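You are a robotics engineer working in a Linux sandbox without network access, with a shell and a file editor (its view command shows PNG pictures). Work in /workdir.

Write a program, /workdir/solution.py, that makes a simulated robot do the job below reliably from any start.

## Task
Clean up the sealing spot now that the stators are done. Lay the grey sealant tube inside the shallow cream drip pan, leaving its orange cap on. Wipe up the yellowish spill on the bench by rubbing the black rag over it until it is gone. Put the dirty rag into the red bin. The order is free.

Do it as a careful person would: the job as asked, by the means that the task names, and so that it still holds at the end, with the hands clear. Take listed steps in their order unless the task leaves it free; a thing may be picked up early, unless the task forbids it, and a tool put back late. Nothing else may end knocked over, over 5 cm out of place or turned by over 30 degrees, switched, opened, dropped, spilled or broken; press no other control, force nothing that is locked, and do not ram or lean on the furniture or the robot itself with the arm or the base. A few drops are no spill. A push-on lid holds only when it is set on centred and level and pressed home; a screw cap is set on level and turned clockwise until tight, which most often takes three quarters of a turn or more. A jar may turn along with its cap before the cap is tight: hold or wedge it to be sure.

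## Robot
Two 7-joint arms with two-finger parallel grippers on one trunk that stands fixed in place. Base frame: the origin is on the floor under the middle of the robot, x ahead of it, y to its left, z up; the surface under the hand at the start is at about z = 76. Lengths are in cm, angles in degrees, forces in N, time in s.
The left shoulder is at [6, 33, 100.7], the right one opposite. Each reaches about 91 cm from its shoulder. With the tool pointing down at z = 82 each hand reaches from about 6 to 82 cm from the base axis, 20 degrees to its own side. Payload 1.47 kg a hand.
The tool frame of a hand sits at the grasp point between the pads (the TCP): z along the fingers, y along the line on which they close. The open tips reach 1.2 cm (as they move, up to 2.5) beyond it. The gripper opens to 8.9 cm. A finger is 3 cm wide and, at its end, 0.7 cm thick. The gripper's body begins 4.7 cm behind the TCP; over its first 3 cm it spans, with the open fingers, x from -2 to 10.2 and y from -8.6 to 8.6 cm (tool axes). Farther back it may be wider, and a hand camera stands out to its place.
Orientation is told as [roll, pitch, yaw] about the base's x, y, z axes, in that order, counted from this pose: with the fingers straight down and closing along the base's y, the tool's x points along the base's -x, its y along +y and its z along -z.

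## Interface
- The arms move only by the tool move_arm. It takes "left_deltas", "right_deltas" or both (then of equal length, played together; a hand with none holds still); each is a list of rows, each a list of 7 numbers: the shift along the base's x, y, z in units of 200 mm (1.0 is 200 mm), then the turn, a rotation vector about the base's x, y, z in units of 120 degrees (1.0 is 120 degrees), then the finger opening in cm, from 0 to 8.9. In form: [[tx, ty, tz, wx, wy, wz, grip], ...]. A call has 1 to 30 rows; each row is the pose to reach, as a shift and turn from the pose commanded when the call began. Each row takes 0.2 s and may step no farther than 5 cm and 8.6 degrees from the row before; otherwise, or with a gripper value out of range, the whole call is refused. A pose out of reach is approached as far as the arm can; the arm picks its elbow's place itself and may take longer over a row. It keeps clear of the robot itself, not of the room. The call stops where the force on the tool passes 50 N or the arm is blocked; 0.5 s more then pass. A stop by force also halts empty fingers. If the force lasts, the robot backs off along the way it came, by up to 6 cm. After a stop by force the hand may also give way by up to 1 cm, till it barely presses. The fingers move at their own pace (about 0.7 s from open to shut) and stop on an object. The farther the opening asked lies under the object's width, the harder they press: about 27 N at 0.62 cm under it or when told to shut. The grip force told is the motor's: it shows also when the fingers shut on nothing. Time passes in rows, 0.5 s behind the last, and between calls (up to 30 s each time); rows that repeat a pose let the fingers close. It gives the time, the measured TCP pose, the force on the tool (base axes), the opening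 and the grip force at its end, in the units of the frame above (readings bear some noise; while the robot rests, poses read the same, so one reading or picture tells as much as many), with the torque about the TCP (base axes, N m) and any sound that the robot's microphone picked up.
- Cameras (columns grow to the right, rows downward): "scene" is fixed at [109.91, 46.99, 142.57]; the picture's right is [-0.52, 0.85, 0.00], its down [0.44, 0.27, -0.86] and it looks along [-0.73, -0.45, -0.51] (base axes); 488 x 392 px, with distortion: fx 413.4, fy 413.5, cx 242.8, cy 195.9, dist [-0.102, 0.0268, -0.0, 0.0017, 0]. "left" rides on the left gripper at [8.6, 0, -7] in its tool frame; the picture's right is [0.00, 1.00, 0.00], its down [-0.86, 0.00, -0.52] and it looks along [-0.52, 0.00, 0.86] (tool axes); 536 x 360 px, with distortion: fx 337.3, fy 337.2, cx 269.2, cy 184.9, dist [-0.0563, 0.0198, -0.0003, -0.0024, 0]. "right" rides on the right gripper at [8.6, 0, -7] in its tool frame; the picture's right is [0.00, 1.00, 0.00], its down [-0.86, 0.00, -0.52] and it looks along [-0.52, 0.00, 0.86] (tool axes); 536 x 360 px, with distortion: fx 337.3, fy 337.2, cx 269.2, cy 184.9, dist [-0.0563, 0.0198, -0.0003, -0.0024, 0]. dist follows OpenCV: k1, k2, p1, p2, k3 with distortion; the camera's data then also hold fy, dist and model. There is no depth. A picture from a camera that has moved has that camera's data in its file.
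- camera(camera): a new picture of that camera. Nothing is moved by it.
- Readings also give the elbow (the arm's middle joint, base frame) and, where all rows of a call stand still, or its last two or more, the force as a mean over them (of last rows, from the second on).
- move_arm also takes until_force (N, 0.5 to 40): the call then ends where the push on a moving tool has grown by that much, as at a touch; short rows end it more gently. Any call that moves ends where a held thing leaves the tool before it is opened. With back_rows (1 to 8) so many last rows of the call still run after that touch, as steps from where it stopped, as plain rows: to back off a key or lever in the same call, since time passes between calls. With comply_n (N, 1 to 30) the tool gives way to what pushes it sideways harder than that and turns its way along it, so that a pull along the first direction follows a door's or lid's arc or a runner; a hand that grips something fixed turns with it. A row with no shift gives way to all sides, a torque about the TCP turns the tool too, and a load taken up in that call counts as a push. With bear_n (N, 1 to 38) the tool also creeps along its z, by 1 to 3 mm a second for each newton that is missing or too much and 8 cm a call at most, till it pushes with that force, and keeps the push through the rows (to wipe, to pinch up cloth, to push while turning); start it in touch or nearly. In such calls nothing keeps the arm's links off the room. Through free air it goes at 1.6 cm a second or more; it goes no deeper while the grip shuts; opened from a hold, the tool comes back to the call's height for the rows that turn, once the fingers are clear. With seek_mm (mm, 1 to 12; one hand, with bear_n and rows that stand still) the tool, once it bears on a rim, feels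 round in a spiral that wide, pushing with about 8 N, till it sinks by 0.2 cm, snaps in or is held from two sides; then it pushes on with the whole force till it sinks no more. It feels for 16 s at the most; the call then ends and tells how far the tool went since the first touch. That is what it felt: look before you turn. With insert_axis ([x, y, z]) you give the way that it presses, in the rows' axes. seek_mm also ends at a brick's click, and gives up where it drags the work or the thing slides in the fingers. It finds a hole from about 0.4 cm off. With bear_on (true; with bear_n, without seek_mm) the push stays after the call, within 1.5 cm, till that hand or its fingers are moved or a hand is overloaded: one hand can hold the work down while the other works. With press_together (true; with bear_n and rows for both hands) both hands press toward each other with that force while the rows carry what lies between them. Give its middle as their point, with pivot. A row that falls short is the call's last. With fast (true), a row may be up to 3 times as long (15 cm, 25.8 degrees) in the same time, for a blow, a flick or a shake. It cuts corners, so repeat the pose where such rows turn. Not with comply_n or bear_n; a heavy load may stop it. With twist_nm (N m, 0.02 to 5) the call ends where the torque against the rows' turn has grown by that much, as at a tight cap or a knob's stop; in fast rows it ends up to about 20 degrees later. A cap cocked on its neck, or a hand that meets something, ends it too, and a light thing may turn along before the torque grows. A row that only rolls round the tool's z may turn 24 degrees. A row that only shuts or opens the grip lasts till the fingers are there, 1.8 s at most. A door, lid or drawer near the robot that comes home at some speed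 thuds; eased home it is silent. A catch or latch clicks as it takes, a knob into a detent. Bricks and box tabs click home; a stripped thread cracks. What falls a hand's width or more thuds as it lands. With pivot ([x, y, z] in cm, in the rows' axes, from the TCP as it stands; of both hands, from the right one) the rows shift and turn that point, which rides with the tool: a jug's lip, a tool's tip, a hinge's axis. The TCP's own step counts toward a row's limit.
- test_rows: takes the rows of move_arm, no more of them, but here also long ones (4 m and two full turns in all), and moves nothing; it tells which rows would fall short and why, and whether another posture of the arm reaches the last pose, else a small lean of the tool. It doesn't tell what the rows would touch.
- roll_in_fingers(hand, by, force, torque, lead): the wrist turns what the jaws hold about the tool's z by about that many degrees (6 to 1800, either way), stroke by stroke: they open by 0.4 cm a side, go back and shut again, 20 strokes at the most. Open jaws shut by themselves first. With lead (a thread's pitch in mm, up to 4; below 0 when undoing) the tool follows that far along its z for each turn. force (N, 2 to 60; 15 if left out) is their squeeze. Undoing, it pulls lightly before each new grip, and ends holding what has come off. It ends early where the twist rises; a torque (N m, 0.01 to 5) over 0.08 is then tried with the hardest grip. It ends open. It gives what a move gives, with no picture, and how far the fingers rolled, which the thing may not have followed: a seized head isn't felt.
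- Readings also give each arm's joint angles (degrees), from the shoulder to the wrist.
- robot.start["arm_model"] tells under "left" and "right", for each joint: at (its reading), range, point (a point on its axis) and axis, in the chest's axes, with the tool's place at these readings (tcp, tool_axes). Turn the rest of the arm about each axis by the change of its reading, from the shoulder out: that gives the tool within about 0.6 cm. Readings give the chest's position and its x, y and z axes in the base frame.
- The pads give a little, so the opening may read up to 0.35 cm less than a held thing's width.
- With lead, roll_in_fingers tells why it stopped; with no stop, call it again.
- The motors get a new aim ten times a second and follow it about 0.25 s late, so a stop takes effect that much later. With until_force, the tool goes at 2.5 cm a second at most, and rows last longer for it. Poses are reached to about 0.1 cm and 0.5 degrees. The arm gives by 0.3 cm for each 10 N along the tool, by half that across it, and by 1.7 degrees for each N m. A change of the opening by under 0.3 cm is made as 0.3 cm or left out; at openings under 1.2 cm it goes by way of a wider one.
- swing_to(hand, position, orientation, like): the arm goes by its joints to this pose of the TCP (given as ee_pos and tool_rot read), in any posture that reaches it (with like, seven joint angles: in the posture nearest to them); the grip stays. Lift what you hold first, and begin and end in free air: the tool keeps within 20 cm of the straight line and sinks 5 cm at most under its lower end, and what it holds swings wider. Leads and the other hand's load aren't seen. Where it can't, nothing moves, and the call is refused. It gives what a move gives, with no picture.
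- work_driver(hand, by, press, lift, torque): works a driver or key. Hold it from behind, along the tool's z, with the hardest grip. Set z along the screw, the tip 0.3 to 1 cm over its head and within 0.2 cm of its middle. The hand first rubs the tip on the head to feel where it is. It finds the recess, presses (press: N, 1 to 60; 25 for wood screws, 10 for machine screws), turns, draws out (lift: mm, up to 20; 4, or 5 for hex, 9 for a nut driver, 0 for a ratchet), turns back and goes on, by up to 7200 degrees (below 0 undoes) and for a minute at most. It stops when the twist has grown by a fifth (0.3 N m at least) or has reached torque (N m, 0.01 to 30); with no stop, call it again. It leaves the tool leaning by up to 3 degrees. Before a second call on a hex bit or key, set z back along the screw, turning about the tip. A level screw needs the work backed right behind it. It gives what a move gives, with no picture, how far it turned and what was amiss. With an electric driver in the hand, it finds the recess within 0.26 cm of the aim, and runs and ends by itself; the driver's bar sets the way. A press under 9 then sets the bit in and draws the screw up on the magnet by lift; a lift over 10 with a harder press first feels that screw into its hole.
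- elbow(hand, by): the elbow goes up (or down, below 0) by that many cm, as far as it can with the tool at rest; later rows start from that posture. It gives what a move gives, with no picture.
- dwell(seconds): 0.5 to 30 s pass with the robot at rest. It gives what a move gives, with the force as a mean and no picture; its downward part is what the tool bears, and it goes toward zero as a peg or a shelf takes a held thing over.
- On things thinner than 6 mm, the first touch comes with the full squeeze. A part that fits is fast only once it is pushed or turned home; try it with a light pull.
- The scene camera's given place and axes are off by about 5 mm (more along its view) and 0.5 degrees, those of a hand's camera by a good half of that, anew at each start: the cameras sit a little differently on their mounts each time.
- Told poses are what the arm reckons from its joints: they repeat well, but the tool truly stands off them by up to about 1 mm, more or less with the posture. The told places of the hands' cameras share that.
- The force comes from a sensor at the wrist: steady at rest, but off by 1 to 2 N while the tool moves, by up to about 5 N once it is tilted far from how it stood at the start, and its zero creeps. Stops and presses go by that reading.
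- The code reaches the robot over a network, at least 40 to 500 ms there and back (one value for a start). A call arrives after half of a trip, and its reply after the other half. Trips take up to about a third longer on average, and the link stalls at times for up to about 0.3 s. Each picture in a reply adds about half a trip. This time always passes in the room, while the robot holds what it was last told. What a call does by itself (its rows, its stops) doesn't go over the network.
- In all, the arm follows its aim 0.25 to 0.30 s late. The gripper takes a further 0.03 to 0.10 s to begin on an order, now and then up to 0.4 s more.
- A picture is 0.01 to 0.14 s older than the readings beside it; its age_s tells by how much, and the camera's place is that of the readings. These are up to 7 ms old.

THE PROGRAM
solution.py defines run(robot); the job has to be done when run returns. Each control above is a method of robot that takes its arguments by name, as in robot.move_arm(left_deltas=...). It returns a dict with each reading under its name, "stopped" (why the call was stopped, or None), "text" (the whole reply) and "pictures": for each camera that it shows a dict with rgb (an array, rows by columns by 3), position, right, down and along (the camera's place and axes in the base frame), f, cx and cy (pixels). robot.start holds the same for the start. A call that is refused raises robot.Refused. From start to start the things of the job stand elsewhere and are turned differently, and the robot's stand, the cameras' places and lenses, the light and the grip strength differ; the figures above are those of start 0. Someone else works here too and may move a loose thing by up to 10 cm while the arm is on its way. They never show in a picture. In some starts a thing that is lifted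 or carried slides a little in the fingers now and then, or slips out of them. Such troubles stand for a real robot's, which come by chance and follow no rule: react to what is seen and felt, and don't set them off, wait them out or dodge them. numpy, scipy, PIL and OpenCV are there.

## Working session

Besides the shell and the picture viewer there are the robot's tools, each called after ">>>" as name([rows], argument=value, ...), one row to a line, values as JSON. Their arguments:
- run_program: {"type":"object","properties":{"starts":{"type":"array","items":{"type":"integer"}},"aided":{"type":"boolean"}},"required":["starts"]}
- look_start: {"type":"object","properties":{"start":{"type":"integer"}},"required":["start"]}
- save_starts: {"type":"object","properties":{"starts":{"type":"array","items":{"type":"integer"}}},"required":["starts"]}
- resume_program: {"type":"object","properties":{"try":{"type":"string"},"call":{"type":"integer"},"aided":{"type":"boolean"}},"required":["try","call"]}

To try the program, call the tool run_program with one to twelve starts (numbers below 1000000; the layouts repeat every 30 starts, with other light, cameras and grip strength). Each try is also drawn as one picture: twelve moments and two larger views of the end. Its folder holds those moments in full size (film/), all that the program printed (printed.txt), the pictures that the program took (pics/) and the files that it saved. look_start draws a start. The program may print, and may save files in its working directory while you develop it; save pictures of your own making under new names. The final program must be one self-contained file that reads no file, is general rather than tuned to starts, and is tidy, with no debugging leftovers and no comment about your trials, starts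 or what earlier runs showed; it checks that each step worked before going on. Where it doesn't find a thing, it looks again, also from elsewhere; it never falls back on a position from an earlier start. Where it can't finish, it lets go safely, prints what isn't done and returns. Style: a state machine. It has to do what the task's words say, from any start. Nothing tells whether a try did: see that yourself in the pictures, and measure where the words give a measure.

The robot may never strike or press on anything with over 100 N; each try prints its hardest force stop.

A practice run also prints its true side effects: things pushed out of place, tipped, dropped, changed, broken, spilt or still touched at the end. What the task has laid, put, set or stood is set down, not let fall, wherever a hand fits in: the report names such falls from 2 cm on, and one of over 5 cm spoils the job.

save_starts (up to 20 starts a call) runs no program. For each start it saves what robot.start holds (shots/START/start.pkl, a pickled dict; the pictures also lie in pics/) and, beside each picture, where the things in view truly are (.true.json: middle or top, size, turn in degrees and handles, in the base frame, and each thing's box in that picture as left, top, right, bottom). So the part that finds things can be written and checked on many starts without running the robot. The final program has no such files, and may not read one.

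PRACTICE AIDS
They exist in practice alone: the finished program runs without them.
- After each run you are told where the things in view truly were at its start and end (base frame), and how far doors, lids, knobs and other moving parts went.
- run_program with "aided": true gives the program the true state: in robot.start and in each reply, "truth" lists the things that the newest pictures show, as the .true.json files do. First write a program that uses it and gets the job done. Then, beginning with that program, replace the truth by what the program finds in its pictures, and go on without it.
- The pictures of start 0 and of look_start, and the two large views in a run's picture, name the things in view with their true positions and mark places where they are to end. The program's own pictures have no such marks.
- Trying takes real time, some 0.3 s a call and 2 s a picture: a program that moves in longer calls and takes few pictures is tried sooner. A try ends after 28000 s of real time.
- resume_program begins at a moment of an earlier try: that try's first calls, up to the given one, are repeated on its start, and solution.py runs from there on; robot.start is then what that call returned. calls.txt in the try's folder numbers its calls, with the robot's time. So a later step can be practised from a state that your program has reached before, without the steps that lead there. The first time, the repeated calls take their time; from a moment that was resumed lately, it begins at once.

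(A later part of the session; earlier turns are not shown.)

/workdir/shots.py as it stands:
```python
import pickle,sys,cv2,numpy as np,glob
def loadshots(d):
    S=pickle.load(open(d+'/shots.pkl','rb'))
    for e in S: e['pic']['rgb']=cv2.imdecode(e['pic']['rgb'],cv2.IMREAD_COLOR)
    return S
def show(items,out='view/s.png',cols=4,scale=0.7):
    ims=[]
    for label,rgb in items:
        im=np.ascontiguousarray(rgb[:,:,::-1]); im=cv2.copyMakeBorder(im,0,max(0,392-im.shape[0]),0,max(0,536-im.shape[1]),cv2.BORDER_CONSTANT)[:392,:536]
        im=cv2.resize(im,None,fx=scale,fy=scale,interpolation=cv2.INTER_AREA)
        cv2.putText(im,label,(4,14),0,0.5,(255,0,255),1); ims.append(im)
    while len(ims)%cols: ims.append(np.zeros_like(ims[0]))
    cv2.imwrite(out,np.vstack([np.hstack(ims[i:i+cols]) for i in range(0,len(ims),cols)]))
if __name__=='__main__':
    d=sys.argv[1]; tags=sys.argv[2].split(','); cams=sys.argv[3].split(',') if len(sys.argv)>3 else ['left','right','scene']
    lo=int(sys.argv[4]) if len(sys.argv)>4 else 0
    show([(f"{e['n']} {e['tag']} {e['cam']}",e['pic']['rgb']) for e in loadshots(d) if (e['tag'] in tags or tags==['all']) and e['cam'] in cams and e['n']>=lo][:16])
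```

>>> run_program(starts=[2000,2001,2002,2003,2004,2005,2006,2007,2008,2009,2010,2011])

```text
start 2000: the program ran to its end; ended at 166 s after 108 calls; force stops 0; side effects: none; picture: runs/021_start2000/film.png
truly, at the start (base frame, cm): sealant tube middle [44.3, -18.0, 77.2], turned 0.0 degrees; drip pan middle [62.7, -9.0, 76.8], turned -89.0 degrees; rag middle [45.0, 1.9, 76.9], its own corners [[37.1, 3.0, 76.1], [38.3, -6.1, 76.6], [53.6, 2.8, 77.0], [51.6, 8.3, 76.0]], 59% lying open; reject bin middle [45.4, 32.1, 79.7], turned 88.0 degrees; test button middle [61.0, 22.0, 81.4], slid to -0.0 (shut 0.0, open 0.4); nozzle cap middle [51.1, -18.0, 77.8], turned 0.0 degrees; tester power switch middle [65.8, 27.0, 82.2], turned to -0.0 degrees (shut 0.0, open 50.0); grooved block middle [65.0, 8.0, 76.5], turned -90.0 degrees; tester lid middle [64.2, 36.5, 84.7], turned to -0.0 degrees (shut 0.0, open 95.0); contact pad middle [64.5, 36.5, 83.7], slid to -0.0 (shut 0.0, open 0.3); sealed stator middle [44.0, -45.3, 80.2], turned 157.0 degrees; bare stator middle [43.8, -45.6, 77.4], turned -109.0 degrees; insulation tester middle [68.0, 31.0, 82.7], turned -90.0 degrees; bare stator middle [55.0, -45.4, 80.2], turned -90.0 degrees; bare stator middle [54.8, -45.6, 77.4], turned -58.0 degrees; bare stator middle [66.0, -45.5, 80.2], turned 160.0 degrees
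truly, at the end (base frame, cm): sealant tube middle [62.7, -9.2, 77.5], turned -53.0 degrees; drip pan middle [62.7, -9.0, 76.8], turned -89.0 degrees; rag middle [47.2, 32.9, 77.6], its own corners [[41.8, 31.5, 76.5], [46.1, 28.1, 76.5], [51.7, 31.8, 76.4], [48.7, 36.7, 76.4]], 32% lying open; reject bin middle [45.4, 32.1, 79.7], turned 88.0 degrees; nozzle cap middle [66.9, -14.7, 78.1], turned -53.0 degrees; rubber stamp middle [41.0, 69.0, 79.9], turned -86.0 degrees; pad of batch slips middle [42.5, 54.0, 76.4], turned -86.0 degrees; grooved block middle [65.0, 8.0, 76.5], turned -90.0 degrees; parts brush middle [82.0, -5.0, 77.7], turned -82.0 degrees; solvent spray middle [85.5, 8.5, 89.5], turned -82.0 degrees; wash beaker middle [85.0, -18.0, 80.7], turned -90.0 degrees; ink pad middle [58.5, 66.5, 76.8], turned -90.0 degrees; marker pen middle [57.0, 53.5, 76.9], turned -8.0 degrees; test button middle [61.0, 22.0, 81.4], slid to -0.0 (shut 0.0, open 0.4); tester power switch middle [65.8, 27.0, 82.2], turned to -0.0 degrees (shut 0.0, open 50.0)
truly, parts that move: test button slides from 0 (shut) to 4 (open) mm: -0 at the start, -0 to -0 on the way, -0 at the end; tester power switch turns from 0 (shut) to 50 (open) degrees: -0 at the start, -0 to -0 on the way, -0 at the end; tester lid turns from 0 (shut) to 95 (open) degrees: -0 at the start, -0 to -0 on the way, -0 at the end; contact pad slides from 0 (shut) to 3 (open) mm: -0 at the start, -0 to -0 on the way, -0 at the end; tool drawer slides from 0 (shut) to 300 (open) mm: 0 at the start, 0 to 0 on the way, 0 at the end
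Done: laying the tube in the drip pan
Done: wiping up the spill
Done: putting the rag into the red bin

start 2001: the program ran to its end; ended at 193 s after 104 calls; force stops 0; side effects: none; picture: runs/021_start2001/film.png
truly, at the start (base frame, cm): sealant tube middle [49.3, -18.0, 77.2], turned 0.0 degrees; drip pan middle [67.7, -9.0, 76.8], turned -89.0 degrees; rag middle [50.0, 1.9, 76.9], its own corners [[42.1, 3.0, 76.1], [43.3, -6.1, 76.6], [58.6, 2.8, 77.0], [56.6, 8.3, 76.0]], 59% lying open; reject bin middle [48.2, 26.8, 79.7], turned 97.0 degrees; sealed stator middle [49.0, -45.3, 80.2], turned 157.0 degrees; nozzle cap middle [56.1, -18.0, 77.8], turned 0.0 degrees; bare stator middle [48.8, -45.6, 77.4], turned -109.0 degrees; test button middle [66.0, 22.0, 81.4], slid to -0.0 (shut 0.0, open 0.4); bare stator middle [60.0, -45.4, 80.2], turned -90.0 degrees; bare stator middle [59.8, -45.6, 77.4], turned -58.0 degrees; sealed stator middle [49.0, -57.5, 80.2], turned -62.0 degrees; grooved block middle [70.0, 8.0, 76.5], turned -90.0 degrees; tester power switch middle [70.8, 27.0, 82.2], turned to -0.0 degrees (shut 0.0, open 50.0)
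truly, at the end (base frame, cm): sealant tube middle [67.6, -8.5, 77.5], turned -53.0 degrees; drip pan middle [67.7, -9.0, 76.8], turned -89.0 degrees; rag middle [49.2, 27.0, 77.6], its own corners [[44.9, 23.6, 78.0], [49.3, 21.0, 76.4], [55.9, 27.7, 76.7], [48.3, 31.9, 76.4]], 30% lying open; reject bin middle [48.2, 26.8, 79.7], turned 97.0 degrees; nozzle cap middle [71.7, -14.1, 78.1], turned -53.0 degrees; rubber stamp middle [46.0, 69.0, 79.9], turned -86.0 degrees; solvent spray trigger middle [90.0, 12.1, 98.5], turned to -0.0 degrees (shut 0.0, open 20.0); grooved block middle [70.0, 8.0, 76.5], turned -90.0 degrees; pad of batch slips middle [47.5, 54.0, 76.4], turned -86.0 degrees; parts brush middle [87.0, -5.0, 77.7], turned -82.0 degrees; solvent spray middle [90.5, 8.5, 89.5], turned -82.0 degrees; wash beaker middle [90.0, -18.0, 80.7], turned -90.0 degrees; test button middle [66.0, 22.0, 81.4], slid to -0.0 (shut 0.0, open 0.4); ink pad middle [63.5, 66.5, 76.8], turned -90.0 degrees; marker pen middle [62.0, 53.5, 76.9], turned -8.0 degrees; tester power switch middle [70.8, 27.0, 82.2], turned to -0.0 degrees (shut 0.0, open 50.0)
truly, parts that move: test button slides from 0 (shut) to 4 (open) mm: -0 at the start, -0 to -0 on the way, -0 at the end; tester power switch turns from 0 (shut) to 50 (open) degrees: -0 at the start, -0 to -0 on the way, -0 at the end; solvent spray trigger turns from 0 (shut) to 20 (open) degrees: -0 at the start, -0 to -0 on the way, -0 at the end; tester lid turns from 0 (shut) to 95 (open) degrees: -0 at the start, -0 to -0 on the way, -0 at the end; contact pad slides from 0 (shut) to 3 (open) mm: -0 at the start, -0 to -0 on the way, -0 at the end; tool drawer slides from 0 (shut) to 300 (open) mm: 0 at the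 start, 0 to 0 on the way, 0 at the end
Done: laying the tube in the drip pan
Done: wiping up the spill
Done: putting the rag into the red bin

start 2002: the program ran to its end; ended at 175 s after 106 calls; force stops 0; side effects: none; picture: runs/021_start2002/film.png
truly, at the start (base frame, cm): sealant tube middle [49.3, -18.0, 77.2], turned 0.0 degrees; drip pan middle [67.8, -9.0, 76.8], turned -88.0 degrees; rag middle [50.0, 1.9, 76.9], its own corners [[42.1, 3.0, 76.1], [43.3, -6.1, 76.6], [58.6, 2.8, 77.0], [56.6, 8.3, 76.0]], 59% lying open; reject bin middle [47.5, 31.2, 79.7], turned -81.0 degrees; nozzle cap middle [56.1, -18.0, 77.8], turned 0.0 degrees; test button middle [66.0, 22.0, 81.4], slid to -0.0 (shut 0.0, open 0.4)
truly, at the end (base frame, cm): sealant tube middle [67.9, -8.5, 77.5], turned -52.0 degrees; drip pan middle [67.7, -9.0, 76.8], turned -88.0 degrees; rag middle [49.4, 32.2, 77.7], its own corners [[46.9, 31.1, 76.4], [51.1, 27.1, 76.4], [51.8, 30.8, 76.6], [50.9, 35.9, 76.4]], 28% lying open; reject bin middle [47.5, 31.2, 79.7], turned -81.0 degrees; nozzle cap middle [72.2, -13.9, 78.1], turned -52.0 degrees; rubber stamp middle [46.0, 69.0, 79.9], turned -86.0 degrees; grooved block middle [70.0, 8.0, 76.5], turned -90.0 degrees; pad of batch slips middle [47.5, 54.0, 76.4], turned -86.0 degrees; parts brush middle [87.0, -5.0, 77.7], turned -82.0 degrees; solvent spray middle [90.5, 8.5, 89.5], turned -82.0 degrees; wash beaker middle [90.0, -18.0, 80.7], turned -90.0 degrees; test button middle [66.0, 22.0, 81.4], slid to -0.0 (shut 0.0, open 0.4); ink pad middle [63.5, 66.5, 76.8], turned -90.0 degrees; marker pen middle [62.0, 53.5, 76.9], turned -8.0 degrees; tester power switch middle [70.8,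 27.0, 82.2], turned to -0.0 degrees (shut 0.0, open 50.0)
truly, parts that move: test button slides from 0 (shut) to 4 (open) mm: -0 at the start, -0 to -0 on the way, -0 at the end; tester power switch turns from 0 (shut) to 50 (open) degrees: -0 at the start, -0 to -0 on the way, -0 at the end; tester lid turns from 0 (shut) to 95 (open) degrees: -0 at the start, -0 to -0 on the way, -0 at the end; contact pad slides from 0 (shut) to 3 (open) mm: -0 at the start, -0 to -0 on the way, -0 at the end; tool drawer slides from 0 (shut) to 300 (open) mm: 0 at the start, 0 to 0 on the way, 0 at the end
Done: laying the tube in the drip pan
Done: wiping up the spill
Done: putting the rag into the red bin

start 2003: the program ran to its end; ended at 266 s after 193 calls; force stops 0; side effects: none; picture: runs/021_start2003/film.png
truly, at the start (base frame, cm): sealant tube middle [44.3, -23.0, 77.2], turned 0.0 degrees; drip pan middle [62.7, -14.0, 76.8], turned -89.0 degrees; rag middle [45.0, -3.1, 76.9], its own corners [[37.1, -2.0, 76.1], [38.3, -11.1, 76.6], [53.6, -2.2, 77.0], [51.6, 3.3, 76.0]], 59% lying open; reject bin middle [43.1, 23.9, 79.7], turned -87.0 degrees; test button middle [61.0, 17.0, 81.4], slid to -0.0 (shut 0.0, open 0.4); tester power switch middle [65.8, 22.0, 82.2], turned to -0.0 degrees (shut 0.0, open 50.0); grooved block middle [65.0, 3.0, 76.5], turned -90.0 degrees; tester lid middle [64.2, 31.5, 84.7], turned to -0.0 degrees (shut 0.0, open 95.0); contact pad middle [64.5, 31.5, 83.7], slid to -0.0 (shut 0.0, open 0.3); insulation tester middle [68.0, 26.0, 82.7], turned -90.0 degrees; nozzle cap middle [51.1, -23.0, 77.8], turned 0.0 degrees; solvent spray trigger middle [85.0, 7.1, 98.5], turned to -0.0 degrees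 (shut 0.0, open 20.0); sealed stator middle [44.0, -50.3, 80.2], turned 157.0 degrees; bare stator middle [43.8, -50.6, 77.4], turned -109.0 degrees; bare stator middle [55.0, -50.4, 80.2], turned -90.0 degrees
truly, at the end (base frame, cm): sealant tube middle [61.8, -14.4, 77.5], turned -53.0 degrees; drip pan middle [62.9, -13.9, 76.8], turned -88.0 degrees; rag middle [43.6, 23.3, 77.8], its own corners [[41.4, 18.0, 76.5], [45.6, 19.1, 76.4], [48.3, 23.8, 76.9], [44.8, 29.2, 76.4]], 29% lying open; reject bin middle [43.1, 23.9, 79.7], turned -87.0 degrees; nozzle cap middle [65.9, -19.9, 78.1], turned -53.0 degrees; rubber stamp middle [41.0, 64.0, 79.9], turned -86.0 degrees; grooved block middle [65.0, 3.0, 76.5], turned -90.0 degrees; pad of batch slips middle [42.5, 49.0, 76.4], turned -86.0 degrees; parts brush middle [82.0, -10.0, 77.7], turned -82.0 degrees; solvent spray middle [85.5, 3.5, 89.5], turned -82.0 degrees; wash beaker middle [85.0, -23.0, 80.7], turned -90.0 degrees; ink pad middle [58.5, 61.5, 76.8], turned -90.0 degrees; test button middle [61.0, 17.0, 81.4], slid to -0.0 (shut 0.0, open 0.4); marker pen middle [57.0, 48.5, 76.9], turned -8.0 degrees
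truly, parts that move: test button slides from 0 (shut) to 4 (open) mm: -0 at the start, -0 to -0 on the way, -0 at the end; tester power switch turns from 0 (shut) to 50 (open) degrees: -0 at the start, -0 to -0 on the way, -0 at the end; tester lid turns from 0 (shut) to 95 (open) degrees: -0 at the start, -0 to -0 on the way, -0 at the end; contact pad slides from 0 (shut) to 3 (open) mm: -0 at the start, -0 to -0 on the way, -0 at the end; solvent spray trigger turns from 0 (shut) to 20 (open) degrees: -0 at the start, -0 to -0 on the way, -0 at the end; tool drawer slides from 0 (shut) to 300 (open) mm: 0 at the start, 0 to 0 on the way, 0 at the end
LAY_TUBE: stopped in row 8 (right hand): the held thing left the tool; the commanded pose is now the measured one
Done: laying the tube in the drip pan
Done: wiping up the spill
Done: putting the rag into the red bin

start 2004: the program ran to its end; ended at 159 s after 104 calls; force stops 0; side effects: none; picture: runs/021_start2004/film.png
truly, at the start (base frame, cm): sealant tube middle [44.3, -18.0, 77.2], turned 0.0 degrees; drip pan middle [62.7, -9.0, 76.8], turned -89.0 degrees; rag middle [45.0, 1.9, 76.9], its own corners [[37.1, 3.0, 76.1], [38.3, -6.1, 76.6], [53.6, 2.8, 77.0], [51.6, 8.3, 76.0]], 59% lying open; reject bin middle [44.5, 27.5, 79.7], turned 87.0 degrees; sealed stator middle [44.0, -45.3, 80.2], turned 157.0 degrees; nozzle cap middle [51.1, -18.0, 77.8], turned 0.0 degrees; test button middle [61.0, 22.0, 81.4], slid to -0.0 (shut 0.0, open 0.4); bare stator middle [43.8, -45.6, 77.4], turned -109.0 degrees; bare stator middle [55.0, -45.4, 80.2], turned -90.0 degrees; bare stator middle [54.8, -45.6, 77.4], turned -58.0 degrees; grooved block middle [65.0, 8.0,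 76.5], turned -90.0 degrees; tester power switch middle [65.8, 27.0, 82.2], turned to -0.0 degrees (shut 0.0, open 50.0)
truly, at the end (base frame, cm): sealant tube middle [62.7, -8.9, 77.5], turned -52.0 degrees; drip pan middle [62.7, -9.0, 76.8], turned -89.0 degrees; rag middle [44.8, 28.7, 77.5], its own corners [[40.2, 25.4, 77.5], [44.1, 21.5, 76.4], [52.0, 30.4, 77.1], [44.9, 34.2, 76.4]], 31% lying open; reject bin middle [44.5, 27.5, 79.7], turned 87.0 degrees; nozzle cap middle [66.9, -14.4, 78.1], turned -52.0 degrees; rubber stamp middle [41.0, 69.0, 79.9], turned -86.0 degrees; solvent spray trigger middle [85.0, 12.1, 98.5], turned to -0.0 degrees (shut 0.0, open 20.0); pad of batch slips middle [42.5, 54.0, 76.4], turned -86.0 degrees; grooved block middle [65.0, 8.0, 76.5], turned -90.0 degrees; parts brush middle [82.0, -5.0, 77.7], turned -82.0 degrees; solvent spray middle [85.5, 8.5, 89.5], turned -82.0 degrees; wash beaker middle [85.0, -18.0, 80.7], turned -90.0 degrees; ink pad middle [58.5, 66.5, 76.8], turned -90.0 degrees; marker pen middle [57.0, 53.5, 76.9], turned -8.0 degrees; test button middle [61.0, 22.0, 81.4], slid to -0.0 (shut 0.0, open 0.4); tester power switch middle [65.8, 27.0, 82.2], turned to -0.0 degrees (shut 0.0, open 50.0)
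truly, parts that move: test button slides from 0 (shut) to 4 (open) mm: -0 at the start, -0 to -0 on the way, -0 at the end; tester power switch turns from 0 (shut) to 50 (open) degrees: -0 at the start, -0 to -0 on the way, -0 at the end; solvent spray trigger turns from 0 (shut) to 20 (open) degrees: -0 at the start, -0 to -0 on the way, -0 at the end; tester lid turns from 0 (shut) to 95 (open) degrees: -0 at the start, -0 to -0 on the way, -0 at the end; contact pad slides from 0 (shut) to 3 (open) mm: -0 at the start, -0 to -0 on the way, -0 at the end; tool drawer slides from 0 (shut) to 300 (open) mm: 0 at the start, 0 to 0 on the way, 0 at the end
Done: laying the tube in the drip pan
Done: wiping up the spill
Done: putting the rag into the red bin

start 2005: the program ran to its end; ended at 160 s after 106 calls; force stops 0; side effects: none; picture: runs/021_start2005/film.png
truly, at the start (base frame, cm): sealant tube middle [49.3, -13.0, 77.2], turned 0.0 degrees; drip pan middle [67.7, -4.0, 76.8], turned -89.0 degrees; rag middle [50.0, 6.9, 76.9], its own corners [[42.1, 8.0, 76.1], [43.3, -1.1, 76.6], [58.6, 7.8, 77.0], [56.6, 13.3, 76.0]], 59% lying open; reject bin middle [49.4, 28.3, 79.7], turned -100.0 degrees; sealed stator middle [49.0, -40.3, 80.2], turned 157.0 degrees; nozzle cap middle [56.1, -13.0, 77.8], turned 0.0 degrees; bare stator middle [48.8, -40.6, 77.4], turned -109.0 degrees; bare stator middle [60.0, -40.4, 80.2], turned -90.0 degrees; bare stator middle [59.8, -40.6, 77.4], turned -58.0 degrees; sealed stator middle [49.0, -52.5, 80.2], turned -62.0 degrees; bare stator middle [48.8, -52.6, 77.4], turned 28.0 degrees; bare stator middle [71.0, -40.5, 80.2], turned 160.0 degrees; sealed stator middle [59.9, -52.4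, 80.2], turned -28.0 degrees; bare stator middle [70.8, -40.5, 77.4], turned -7.0 degrees
truly, at the end (base frame, cm): sealant tube middle [67.7, -3.8, 77.5], turned -51.0 degrees; drip pan middle [67.7, -4.0, 76.8], turned -89.0 degrees; rag middle [51.2, 29.9, 77.5], its own corners [[46.2, 27.3, 78.1], [48.5, 23.8, 76.4], [56.1, 29.9, 76.6], [52.9, 36.5, 76.4]], 37% lying open; reject bin middle [49.4, 28.3, 79.7], turned -100.0 degrees; nozzle cap middle [72.0, -9.2, 78.1], turned -51.0 degrees; rubber stamp middle [46.0, 74.0, 79.9], turned -86.0 degrees; pad of batch slips middle [47.5, 59.0, 76.4], turned -86.0 degrees; grooved block middle [70.0, 13.0, 76.5], turned -90.0 degrees; parts brush middle [87.0, 0.0, 77.7], turned -82.0 degrees; solvent spray middle [90.5, 13.5, 89.5], turned -82.0 degrees; wash beaker middle [90.0, -13.0, 80.7], turned -90.0 degrees; test button middle [66.0, 27.0, 81.4], slid to -0.0 (shut 0.0, open 0.4); marker pen middle [62.0, 58.5, 76.9], turned -8.0 degrees; ink pad middle [63.5, 71.5, 76.8], turned -90.0 degrees; tester power switch middle [70.8, 32.0, 82.2], turned to -0.0 degrees (shut 0.0, open 50.0)
truly, parts that move: test button slides from 0 (shut) to 4 (open) mm: -0 at the start, -0 to -0 on the way, -0 at the end; tester power switch turns from 0 (shut) to 50 (open) degrees: -0 at the start, -0 to -0 on the way, -0 at the end; tester lid turns from 0 (shut) to 95 (open) degrees: -0 at the start, -0 to -0 on the way, -0 at the end; contact pad slides from 0 (shut) to 3 (open) mm: -0 at the start, -0 to -0 on the way, -0 at the end; tool drawer slides from 0 (shut) to 300 (open) mm: 0 at the start, 0 to 0 on the way, 0 at the end
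Done: laying the tube in the drip pan
Done: wiping up the spill
Done: putting the rag into the red bin

start 2006: the program ran to its end; ended at 187 s after 106 calls; force stops 0; side effects: none; picture: runs/021_start2006/film.png
truly, at the start (base frame, cm): sealant tube middle [44.3, -23.0, 77.2], turned 0.0 degrees; drip pan middle [62.8, -14.0, 76.8], turned -88.0 degrees; rag middle [45.0, -3.1, 76.9], its own corners [[37.1, -2.0, 76.1], [38.3, -11.1, 76.6], [53.6, -2.2, 77.0], [51.6, 3.3, 76.0]], 59% lying open; reject bin middle [45.2, 28.6, 79.7], turned -95.0 degrees; sealed stator middle [44.0, -50.2, 80.2], turned 157.0 degrees; nozzle cap middle [51.1, -23.0, 77.8], turned 0.0 degrees; bare stator middle [43.8, -50.6, 77.4], turned -109.0 degrees; bare stator middle [55.0, -50.4, 80.2], turned -90.0 degrees; test button middle [61.0, 17.0, 81.4], slid to -0.0 (shut 0.0, open 0.4); bare stator middle [54.8, -50.6, 77.4], turned -58.0 degrees; tester power switch middle [65.8, 22.0, 82.2], turned to -0.0 degrees (shut 0.0, open 50.0); sealed stator middle [44.0, -62.5, 80.2], turned -62.0 degrees; tester lid middle [64.2, 31.5, 84.7], turned to -0.0 degrees (shut 0.0, open 95.0); bare stator middle [66.0, -50.5, 80.2], turned 160.0 degrees; contact pad middle [64.5, 31.5, 83.7], slid to -0.0 (shut 0.0, open 0.3); bare stator middle [43.8, -62.6, 77.4], turned 28.0 degrees
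truly, at the end (base frame, cm): sealant tube middle [63.1, -13.1, 77.5], turned -51.0 degrees; drip pan middle [62.7, -14.0, 76.8], turned -88.0 degrees; rag middle [46.8, 28.9, 77.6], its own corners [[41.6, 27.3, 77.6], [43.0, 24.0, 76.5], [49.6, 28.4, 76.6], [49.8, 34.6, 76.4]], 31% lying open; reject bin middle [45.2, 28.6, 79.7], turned -95.0 degrees; nozzle cap middle [67.3, -18.4, 78.1], turned -51.0 degrees; rubber stamp middle [41.0, 64.0, 79.9], turned -86.0 degrees; grooved block middle [65.0, 3.0, 76.5], turned -90.0 degrees; pad of batch slips middle [42.5, 49.0, 76.4], turned -86.0 degrees; parts brush middle [82.0, -10.0, 77.7], turned -82.0 degrees; solvent spray middle [85.5, 3.5, 89.5], turned -82.0 degrees; wash beaker middle [85.0, -23.0, 80.7], turned -90.0 degrees; ink pad middle [58.5, 61.5, 76.8], turned -90.0 degrees; test button middle [61.0, 17.0, 81.4], slid to -0.0 (shut 0.0, open 0.4); marker pen middle [57.0, 48.5, 76.9], turned -8.0 degrees; tester power switch middle [65.8, 22.0, 82.2], turned to -0.0 degrees (shut 0.0, open 50.0)
truly, parts that move: test button slides from 0 (shut) to 4 (open) mm: -0 at the start, -0 to -0 on the way, -0 at the end; tester power switch turns from 0 (shut) to 50 (open) degrees: -0 at the start, -0 to -0 on the way, -0 at the end; tester lid turns from 0 (shut) to 95 (open) degrees: -0 at the start, -0 to -0 on the way, -0 at the end; contact pad slides from 0 (shut) to 3 (open) mm: -0 at the start, -0 to -0 on the way, -0 at the end; tool drawer slides from 0 (shut) to 300 (open) mm: 0 at the start, 0 to 0 on the way, 0 at the end
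Done: laying the tube in the drip pan
Done: wiping up the spill
Done: putting the rag into the red bin

start 2007: the program ran to its end; ended at 169 s after 104 calls; force stops 0; side effects: none; picture: runs/021_start2007/film.png
truly, at the start (base frame, cm): sealant tube middle [44.3, -13.0, 77.2], turned 0.0 degrees; drip pan middle [62.7, -4.0, 76.8], turned -89.0 degrees; rag middle [45.0, 6.9, 76.9], its own corners [[37.1, 8.0, 76.1], [38.3, -1.1, 76.6], [53.6, 7.8, 77.0], [51.6, 13.3, 76.0]], 59% lying open; reject bin middle [42.5, 31.0, 79.7], turned 88.0 degrees; test button middle [61.0, 27.0, 81.4], slid to -0.0 (shut 0.0, open 0.4); nozzle cap middle [51.1, -13.0, 77.8], turned 0.0 degrees; sealed stator middle [44.0, -40.3, 80.2], turned 157.0 degrees; bare stator middle [43.8, -40.6, 77.4], turned -109.0 degrees; tester power switch middle [65.8, 32.0, 82.2], turned to -0.0 degrees (shut 0.0, open 50.0)
truly, at the end (base frame, cm): sealant tube middle [62.6, -3.4, 77.5], turned -52.0 degrees; drip pan middle [62.7, -4.0, 76.8], turned -89.0 degrees; rag middle [44.2, 31.1, 77.6], its own corners [[41.3, 29.6, 76.5], [40.8, 26.1, 76.4], [48.2, 31.6, 76.5], [46.6, 37.6, 76.4]], 30% lying open; reject bin middle [42.5, 31.0, 79.7], turned 88.0 degrees; nozzle cap middle [66.9, -8.8, 78.1], turned -52.0 degrees; rubber stamp middle [41.0, 74.0, 79.9], turned -86.0 degrees; pad of batch slips middle [42.5, 59.0, 76.4], turned -86.0 degrees; grooved block middle [65.0, 13.0, 76.5], turned -90.0 degrees; parts brush middle [82.0, 0.0, 77.7], turned -82.0 degrees; solvent spray middle [85.5, 13.5, 89.5], turned -82.0 degrees; wash beaker middle [85.0, -13.0, 80.7], turned -90.0 degrees; marker pen middle [57.0, 58.5, 76.9], turned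 -8.0 degrees; test button middle [61.0, 27.0, 81.4], slid to -0.0 (shut 0.0, open 0.4); ink pad middle [58.5, 71.5, 76.8], turned -90.0 degrees; tester lid middle [64.2, 41.5, 84.7], turned to -0.0 degrees (shut 0.0, open 95.0); contact pad middle [64.5, 41.5, 83.7], slid to -0.0 (shut 0.0, open 0.3)
truly, parts that move: test button slides from 0 (shut) to 4 (open) mm: -0 at the start, -0 to -0 on the way, -0 at the end; tester power switch turns from 0 (shut) to 50 (open) degrees: -0 at the start, -0 to -0 on the way, -0 at the end; tester lid turns from 0 (shut) to 95 (open) degrees: -0 at the start, -0 to -0 on the way, -0 at the end; contact pad slides from 0 (shut) to 3 (open) mm: -0 at the start, -0 to -0 on the way, -0 at the end; tool drawer slides from 0 (shut) to 300 (open) mm: 0 at the start, 0 to 0 on the way, 0 at the end
Done: laying the tube in the drip pan
Done: wiping up the spill
Done: putting the rag into the red bin

start 2008: the program ran to its end; ended at 195 s after 116 calls; force stops 0; side effects: none; picture: runs/021_start2008/film.png
truly, at the start (base frame, cm): sealant tube middle [39.3, -13.0, 77.2], turned 0.0 degrees; drip pan middle [57.7, -4.0, 76.8], turned -89.0 degrees; rag middle [40.0, 6.9, 76.9], its own corners [[32.1, 8.0, 76.1], [33.3, -1.1, 76.6], [48.6, 7.8, 77.0], [46.6, 13.3, 76.0]], 59% lying open; reject bin middle [38.5, 36.3, 79.7], turned -105.0 degrees; nozzle cap middle [46.1, -13.0, 77.8], turned 0.0 degrees; test button middle [56.0, 27.0, 81.4], slid to -0.0 (shut 0.0, open 0.4); tester power switch middle [60.8, 32.0, 82.2], turned to -0.0 degrees (shut 0.0, open 50.0); sealed stator middle [39.0, -40.2, 80.2], turned 157.0 degrees; grooved block middle [60.0, 13.0, 76.5], turned -90.0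 degrees; bare stator middle [50.0, -40.4, 80.2], turned -90.0 degrees; bare stator middle [38.8, -40.6, 77.4], turned -109.0 degrees; bare stator middle [49.8, -40.6, 77.4], turned -58.0 degrees; tester lid middle [59.2, 41.5, 84.7], turned to -0.0 degrees (shut 0.0, open 95.0); contact pad middle [59.5, 41.5, 83.7], slid to -0.0 (shut 0.0, open 0.3); bare stator middle [61.0, -40.5, 80.2], turned 160.0 degrees; insulation tester middle [63.0, 36.0, 82.7], turned -90.0 degrees
truly, at the end (base frame, cm): sealant tube middle [57.7, -4.4, 77.5], turned -53.0 degrees; drip pan middle [57.7, -4.0, 76.8], turned -89.0 degrees; rag middle [40.1, 37.1, 77.6], its own corners [[36.2, 35.5, 76.4], [37.2, 32.7, 76.4], [44.7, 35.9, 76.4], [41.2, 41.3, 76.4]], 28% lying open; reject bin middle [38.5, 36.3, 79.7], turned -105.0 degrees; nozzle cap middle [61.9, -9.8, 78.1], turned -53.0 degrees; pad of batch slips middle [37.5, 59.0, 76.4], turned -86.0 degrees; grooved block middle [60.0, 13.0, 76.5], turned -90.0 degrees; marker pen middle [52.0, 58.5, 76.9], turned -8.0 degrees; parts brush middle [77.0, 0.0, 77.7], turned -82.0 degrees; ink pad middle [53.5, 71.5, 76.8], turned -90.0 degrees; wash beaker middle [80.0, -13.0, 80.7], turned -90.0 degrees; solvent spray middle [80.5, 13.5, 89.5], turned -82.0 degrees; tester lid middle [59.2, 41.5, 84.7], turned to -0.0 degrees (shut 0.0, open 95.0); contact pad middle [59.5, 41.5, 83.7], slid to -0.0 (shut 0.0, open 0.3); test button middle [56.0, 27.0, 81.4], slid to -0.0 (shut 0.0, open 0.4); tester power switch middle [60.8, 32.0, 82.2], turned to -0.0 degrees (shut 0.0, open 50.0)
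truly, parts that move: test button slides from 0 (shut) to 4 (open) mm: -0 at the start, -0 to -0 on the way, -0 at the end; tester power switch turns from 0 (shut) to 50 (open) degrees: -0 at the start, -0 to -0 on the way, -0 at the end; tester lid turns from 0 (shut) to 95 (open) degrees: -0 at the start, -0 to -0 on the way, -0 at the end; contact pad slides from 0 (shut) to 3 (open) mm: -0 at the start, -0 to -0 on the way, -0 at the end
Done: laying the tube in the drip pan
Done: wiping up the spill
Done: putting the rag into the red bin

start 2009: the program ran to its end; ended at 154 s after 102 calls; force stops 0; side effects: none; picture: runs/021_start2009/film.png
truly, at the start (base frame, cm): sealant tube middle [39.3, -23.0, 77.2], turned 0.0 degrees; drip pan middle [57.7, -14.0, 76.8], turned -89.0 degrees; rag middle [40.0, -3.1, 76.9], its own corners [[32.1, -2.0, 76.1], [33.3, -11.1, 76.6], [48.6, -2.2, 77.0], [46.6, 3.3, 76.0]], 59% lying open; reject bin middle [40.6, 21.2, 79.7], turned 89.0 degrees; test button middle [56.0, 17.0, 81.4], slid to -0.0 (shut 0.0, open 0.4); nozzle cap middle [46.1, -23.0, 77.8], turned 0.0 degrees; grooved block middle [60.0, 3.0, 76.5], turned -90.0 degrees; tester power switch middle [60.8, 22.0, 82.2], turned to -0.0 degrees (shut 0.0, open 50.0); sealed stator middle [39.0, -50.2, 80.2], turned 157.0 degrees; tester lid middle [59.2, 31.5, 84.7], turned to -0.0 degrees (shut 0.0, open 95.0); contact pad middle [59.5, 31.5, 83.7], slid to -0.0 (shut 0.0, open 0.3); bare stator middle [50.0, -50.4, 80.2], turned -90.0 degrees; solvent spray middle [80.5, 3.5, 89.5], turned -82.0 degrees; bare stator middle [38.8, -50.6, 77.4], turned -109.0 degrees; insulation tester middle [63.0, 26.0, 82.7], turned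 -90.0 degrees; bare stator middle [49.8, -50.6, 77.4], turned -58.0 degrees
truly, at the end (base frame, cm): sealant tube middle [57.7, -13.7, 77.5], turned -52.0 degrees; drip pan middle [57.7, -14.0, 76.8], turned -89.0 degrees; rag middle [42.0, 21.2, 77.6], its own corners [[37.0, 19.3, 76.7], [40.5, 14.7, 76.4], [46.2, 21.8, 76.4], [43.5, 26.9, 76.4]], 32% lying open; reject bin middle [40.6, 21.2, 79.7], turned 89.0 degrees; nozzle cap middle [62.0, -19.1, 78.1], turned -52.0 degrees; rubber stamp middle [36.0, 64.0, 79.9], turned -86.0 degrees; solvent spray trigger middle [80.0, 7.1, 98.5], turned to -0.0 degrees (shut 0.0, open 20.0); grooved block middle [60.0, 3.0, 76.5], turned -90.0 degrees; pad of batch slips middle [37.5, 49.0, 76.4], turned -86.0 degrees; ink pad middle [53.5, 61.5, 76.8], turned -90.0 degrees; parts brush middle [77.0, -10.0, 77.7], turned -82.0 degrees; solvent spray middle [80.5, 3.5, 89.5], turned -82.0 degrees; wash beaker middle [80.0, -23.0, 80.7], turned -90.0 degrees; marker pen middle [52.0, 48.5, 76.9], turned -8.0 degrees; test button middle [56.0, 17.0, 81.4], slid to -0.0 (shut 0.0, open 0.4); tester power switch middle [60.8, 22.0, 82.2], turned to -0.0 degrees (shut 0.0, open 50.0)
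truly, parts that move: test button slides from 0 (shut) to 4 (open) mm: -0 at the start, -0 to -0 on the way, -0 at the end; tester power switch turns from 0 (shut) to 50 (open) degrees: -0 at the start, -0 to -0 on the way, -0 at the end; tester lid turns from 0 (shut) to 95 (open) degrees: -0 at the start, -0 to -0 on the way, -0 at the end; contact pad slides from 0 (shut) to 3 (open) mm: -0 at the start, -0 to -0 on the way, -0 at the end; solvent spray trigger turns from 0 (shut) to 20 (open) degrees: -0 at the start, -0 to -0 on the way, -0 at the end
Done: laying the tube in the drip pan
Done: wiping up the spill
Done: putting the rag into the red bin

start 2010: the program ran to its end; ended at 172 s after 106 calls; force stops 0; side effects: none; picture: runs/021_start2010/film.png
truly, at the start (base frame, cm): sealant tube middle [44.3, -18.0, 77.2], turned 0.0 degrees; drip pan middle [62.8, -9.0, 76.8], turned -88.0 degrees; rag middle [45.0, 1.9, 76.9], its own corners [[37.1, 3.0, 76.1], [38.3, -6.1, 76.6], [53.6, 2.8, 77.0], [51.6, 8.3, 76.0]], 59% lying open; reject bin middle [42.3, 32.5, 79.7], turned -89.0 degrees; sealed stator middle [44.0, -45.2, 80.2], turned 157.0 degrees; bare stator middle [55.0, -45.4, 80.2], turned -90.0 degrees; bare stator middle [43.8, -45.6, 77.4], turned -109.0 degrees; bare stator middle [54.8, -45.6, 77.4], turned -58.0 degrees; nozzle cap middle [51.1, -18.0, 77.8], turned 0.0 degrees; bare stator middle [66.0, -45.5, 80.2], turned 160.0 degrees; sealed stator middle [44.0, -57.5, 80.2], turned -62.0 degrees; sealed stator middle [54.9, -57.4, 80.2], turned -28.0 degrees; bare stator middle [65.8, -45.5, 77.4], turned -7.0 degrees; upper stator tray middle [60.4, -57.4, 80.5], turned -90.0 degrees; bare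 stator middle [43.8, -57.6, 77.4], turned 28.0 degrees; bare stator middle [54.8, -57.6, 77.4], turned 79.0 degrees
truly, at the end (base frame, cm): sealant tube middle [62.8, -8.9, 77.5], turned -52.0 degrees; drip pan middle [62.7, -9.0, 76.8], turned -88.0 degrees; rag middle [43.7, 33.0, 77.5], its own corners [[41.0, 31.4, 76.4], [44.0, 27.7, 76.4], [45.1, 32.8, 76.4], [46.6, 37.8, 76.4]], 30% lying open; reject bin middle [42.3, 32.5, 79.7], turned -89.0 degrees; nozzle cap middle [67.0, -14.3, 78.1], turned -52.0 degrees; rubber stamp middle [41.0, 69.0, 79.9], turned -86.0 degrees; solvent spray trigger middle [85.0, 12.1, 98.5], turned to -0.0 degrees (shut 0.0, open 20.0); pad of batch slips middle [42.5, 54.0, 76.4], turned -86.0 degrees; grooved block middle [65.0, 8.0, 76.5], turned -90.0 degrees; parts brush middle [82.0, -5.0, 77.7], turned -82.0 degrees; solvent spray middle [85.5, 8.5, 89.5], turned -82.0 degrees; wash beaker middle [85.0, -18.0, 80.7], turned -90.0 degrees; ink pad middle [58.5, 66.5, 76.8], turned -90.0 degrees; test button middle [61.0, 22.0, 81.4], slid to -0.0 (shut 0.0, open 0.4); marker pen middle [57.0, 53.5, 76.9], turned -8.0 degrees; tester power switch middle [65.8, 27.0, 82.2], turned to -0.0 degrees (shut 0.0, open 50.0)
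truly, parts that move: solvent spray trigger turns from 0 (shut) to 20 (open) degrees: -0 at the start, -0 to -0 on the way, -0 at the end; test button slides from 0 (shut) to 4 (open) mm: -0 at the start, -0 to -0 on the way, -0 at the end; tester power switch turns from 0 (shut) to 50 (open) degrees: -0 at the start, -0 to -0 on the way, -0 at the end; tester lid turns from 0 (shut) to 95 (open) degrees: -0 at the start, -0 to -0 on the way, -0 at the end; contact pad slides from 0 (shut) to 3 (open) mm: -0 at the start, -0 to -0 on the way, -0 at the end
Done: laying the tube in the drip pan
Done: wiping up the spill
Done: putting the rag into the red bin

start 2011: the program ran to its end; ended at 178 s after 104 calls; force stops 0; side effects: none; picture: runs/021_start2011/film.png
truly, at the start (base frame, cm): sealant tube middle [49.3, -18.0, 77.2], turned 0.0 degrees; drip pan middle [67.7, -9.0, 76.8], turned -89.0 degrees; rag middle [50.0, 1.9, 76.9], its own corners [[42.1, 3.0, 76.1], [43.3, -6.1, 76.6], [58.6, 2.8, 77.0], [56.6, 8.3, 76.0]], 59% lying open; reject bin middle [47.1, 24.8, 79.7], turned 85.0 degrees; test button middle [66.0, 22.0, 81.4], slid to -0.0 (shut 0.0, open 0.4); tester power switch middle [70.8, 27.0, 82.2], turned to -0.0 degrees (shut 0.0, open 50.0); grooved block middle [70.0, 8.0, 76.5], turned -90.0 degrees; tester lid middle [69.2, 36.5, 84.7], turned to -0.0 degrees (shut 0.0, open 95.0); contact pad middle [69.5, 36.5, 83.7], slid to -0.0 (shut 0.0, open 0.3); insulation tester middle [73.0, 31.0, 82.7], turned -90.0 degrees; nozzle cap middle [56.1, -18.0, 77.8], turned 0.0 degrees
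truly, at the end (base frame, cm): sealant tube middle [67.6, -9.1, 77.5], turned -52.0 degrees; drip pan middle [67.7, -9.0, 76.8], turned -89.0 degrees; rag middle [48.3, 24.9, 77.6], its own corners [[43.3, 23.9, 76.5], [44.2, 20.5, 76.4], [53.7, 25.0, 76.7], [51.0, 30.1, 76.4]], 28% lying open; reject bin middle [47.1, 24.8, 79.7], turned 85.0 degrees; nozzle cap middle [71.8, -14.6, 78.1], turned -52.0 degrees; rubber stamp middle [46.0, 69.0, 79.9], turned -86.0 degrees; solvent spray trigger middle [90.0, 12.1, 98.5], turned to -0.0 degrees (shut 0.0, open 20.0); grooved block middle [70.0, 8.0, 76.5], turned -90.0 degrees; pad of batch slips middle [47.5, 54.0, 76.4], turned -86.0 degrees; parts brush middle [87.0, -5.0, 77.7], turned -82.0 degrees; solvent spray middle [90.5, 8.5, 89.5], turned -82.0 degrees; wash beaker middle [90.0, -18.0, 80.7], turned -90.0 degrees; test button middle [66.0, 22.0, 81.4], slid to -0.0 (shut 0.0, open 0.4); ink pad middle [63.5, 66.5, 76.8], turned -90.0 degrees; marker pen middle [62.0, 53.5, 76.9], turned -8.0 degrees; tester power switch middle [70.8, 27.0, 82.2], turned to -0.0 degrees (shut 0.0, open 50.0)
truly, parts that move: test button slides from 0 (shut) to 4 (open) mm: -0 at the start, -0 to -0 on the way, -0 at the end; tester power switch turns from 0 (shut) to 50 (open) degrees: -0 at the start, -0 to -0 on the way, -0 at the end; tester lid turns from 0 (shut) to 95 (open) degrees: -0 at the start, -0 to -0 on the way, -0 at the end; contact pad slides from 0 (shut) to 3 (open) mm: -0 at the start, -0 to -0 on the way, -0 at the end; solvent spray trigger turns from 0 (shut) to 20 (open) degrees: -0 at the start, -0 to -0 on the way, -0 at the end; tool drawer slides from 0 (shut) to 300 (open) mm: 0 at the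 start, 0 to 0 on the way, 0 at the end
Done: laying the tube in the drip pan
Done: wiping up the spill
Done: putting the rag into the red bin
```

```bash
cd /workdir && ls runs/021_start2000 runs/021_start2000/pics | head -30 | tr '\n' ' '; ls runs/021_start2000/pics | tail -8 | tr '\n' ' '; echo; cat runs/021_start2000/pics/$(ls runs/021_start2000/pics | grep json | tail -1) | head -c 600; echo; cut -c1-150 runs/021_start2003/calls.txt | sed -n 15,30p
```

```text
runs/021_start2000: calls.txt film film.png pics printed.txt solution.py  runs/021_start2000/pics: 000_left.json 000_left.png 000_right.json 000_right.png 000_scene.json 000_scene.png 004_right.json 004_right.png 007_right.json 007_right.png 008_scene.json 008_scene.png 010_right.json 010_right.png 012_scene.json 012_scene.png 014_right.json 014_right.png 021_scene.json 021_scene.png 024_scene.json 122_right.json 122_right.png 124_right.json 124_right.png 128_right.json 128_right.png 129_scene.json 129_scene.png 
{"position": [97.49, -14.97, 164.74], "right": [0.3417, 0.9398, 0.0], "down": [0.7575, -0.2754, -0.5919], "along": [-0.5563, 0.2022, -0.806], "f": 339.8, "cx": 242.8, "cy": 195.9, "fy": 339.8, "dist": [-0.102, 0.0268, -0.0, 0.0017, 0], "model": "radial", "age_s": 0.09}
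15 21.4 s move_arm
16 23.1 s move_arm
17 25.1 s move_arm
18 27.1 s move_arm
19 28.4 s dwell
20 28.7 s camera
21 29.4 s camera
22 30.4 s test_rows
23 32.6 s move_arm
24 33.0 s camera
25 33.6 s camera
26 34.3 s test_rows
27 36.7 s move_arm
28 38.0 s dwell
29 40.1 s move_arm
30 41.4 s move_arm
```

View /workdir/runs/021_start2003/film.png

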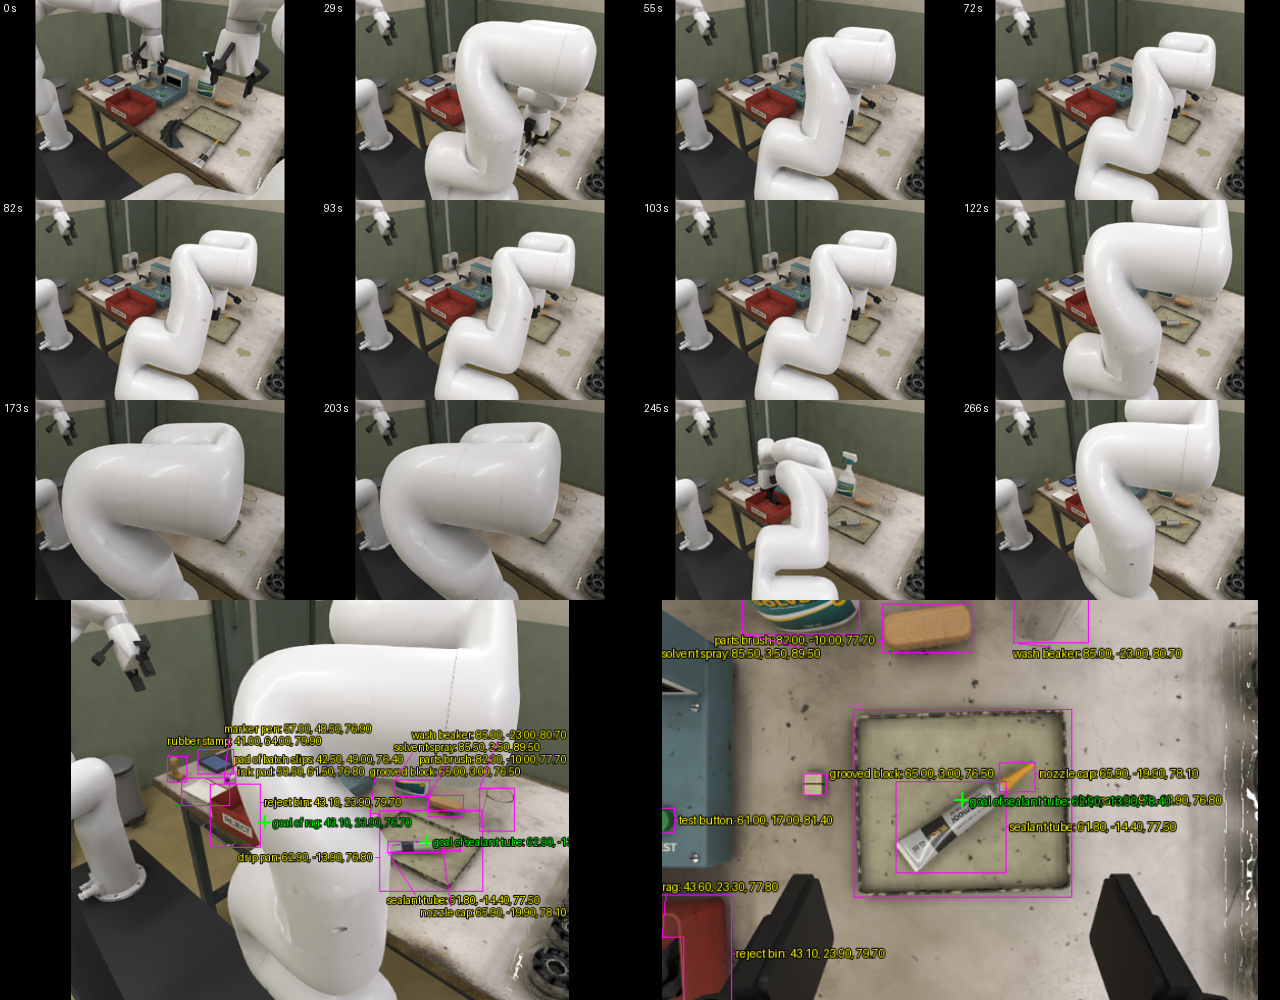

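```bash
cd /workdir && awk '{printf "%s:%s(%s) ", $1,$4,$2}' runs/021_start2003/calls.txt | cut -c1-2400; python3 - <<'E'
from shots import show
import glob,cv2
f=[p for p in sorted(glob.glob('runs/021_start2003/pics/*.png')) if 20<=int(p.split('/')[-1][:3])<=125]
print(len(f),[p.split('/')[-1][:-4] for p in f])
r=[p for p in f if 'right' in p]
show([(p.split('/')[-1],cv2.imread(p)[:,:,::-1]) for p in r[:12]],cols=4,scale=0.6)
E
```

```text
1:move_arm(4.3) 2:swing_to(8.8) 3:camera(9.2) 4:test_rows(10.2) 5:move_arm(11.8) 6:camera(12.2) 7:camera(13.1) 8:move_arm(15.4) 9:camera(15.7) 10:move_arm(17.2) 11:camera(17.6) 12:camera(18.2) 13:dwell(19.8) 14:camera(20.1) 15:move_arm(21.4) 16:move_arm(23.1) 17:move_arm(25.1) 18:move_arm(27.1) 19:dwell(28.4) 20:camera(28.7) 21:camera(29.4) 22:test_rows(30.4) 23:move_arm(32.6) 24:camera(33.0) 25:camera(33.6) 26:test_rows(34.3) 27:move_arm(36.7) 28:dwell(38.0) 29:move_arm(40.1) 30:move_arm(41.4) 31:move_arm(43.1) 32:move_arm(44.6) 33:swing_to(46.8) 34:test_rows(47.1) 35:move_arm(48.8) 36:camera(49.1) 37:camera(50.0) 38:move_arm(53.1) 39:camera(53.5) 40:move_arm(54.9) 41:camera(55.2) 42:dwell(56.8) 43:camera(57.1) 44:move_arm(58.4) 45:move_arm(60.7) 46:move_arm(62.6) 47:move_arm(64.1) 48:dwell(65.5) 49:camera(65.8) 50:test_rows(66.3) 51:move_arm(67.6) 52:camera(68.0) 53:camera(68.6) 54:camera(69.2) 55:camera(69.8) 56:test_rows(70.5) 57:move_arm(71.5) 58:camera(71.9) 59:camera(72.5) 60:test_rows(73.0) 61:move_arm(74.1) 62:camera(74.5) 63:camera(75.0) 64:camera(75.7) 65:camera(76.3) 66:test_rows(76.9) 67:move_arm(78.0) 68:camera(78.3) 69:camera(79.0) 70:test_rows(79.6) 71:move_arm(80.8) 72:camera(81.2) 73:camera(81.8) 74:camera(82.4) 75:camera(83.0) 76:test_rows(84.0) 77:move_arm(85.2) 78:camera(85.5) 79:camera(86.1) 80:test_rows(86.7) 81:move_arm(88.0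) 82:camera(88.3) 83:camera(88.9) 84:camera(89.5) 85:camera(90.1) 86:test_rows(90.8) 87:move_arm(92.0) 88:camera(92.4) 89:camera(93.0) 90:test_rows(93.6) 91:move_arm(94.6) 92:camera(95.0) 93:camera(95.6) 94:camera(96.2) 95:camera(96.8) 96:test_rows(97.4) 97:move_arm(98.4) 98:camera(98.8) 99:camera(99.5) 100:test_rows(100.0) 101:move_arm(101.1) 102:camera(101.4) 103:camera(102.1) 104:camera(102.7) 105:camera(103.3) 106:test_rows(104.0) 107:move_arm(105.1) 108:camera(105.5) 109:camera(106.1) 110:test_rows(106.7) 111:move_arm(107.8) 112:camera(108.2) 113:camera(108.8) 114:move_arm(112.3) 115:camera(112.6) 116:move_arm(114.3) 117:move_arm(115.6) 118:move_arm(117.7) 119:test_rows(118.0) 120:move_arm(120.9) 121:camera(121.2) 122:camera(122.1) 123:test_rows(122.7) 124:move_arm(125.2) 125:camera(125.5) 126:camera(126.0) 127:camera(126.5) 128:test_rows(127.1) 129:move_arm(129.9) 130:camera(130.2) 131:move_arm(133.5) 132:camera(133.8) 133:move_arm(137.3) 134:camera(137.6) 135:move_arm(141.5) 136:move_arm(143.6) 137:camera(14
49 ['023_scene', '024_right', '027_scene', '028_scene', '041_right', '042_scene', '044_right', '046_scene', '048_right', '055_scene', '058_scene', '059_right', '060_scene', '061_right', '064_scene', '065_scene', '068_scene', '069_right', '070_scene', '071_right', '074_scene', '075_scene', '078_scene', '079_right', '080_scene', '081_right', '084_scene', '085_scene', '088_scene', '089_right', '090_scene', '091_right', '094_scene', '095_scene', '098_scene', '099_right', '100_scene', '101_right', '104_scene', '105_scene', '108_scene', '109_right', '110_scene', '111_right', '114_scene', '115_scene', '118_scene', '119_right', '121_scene']
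```

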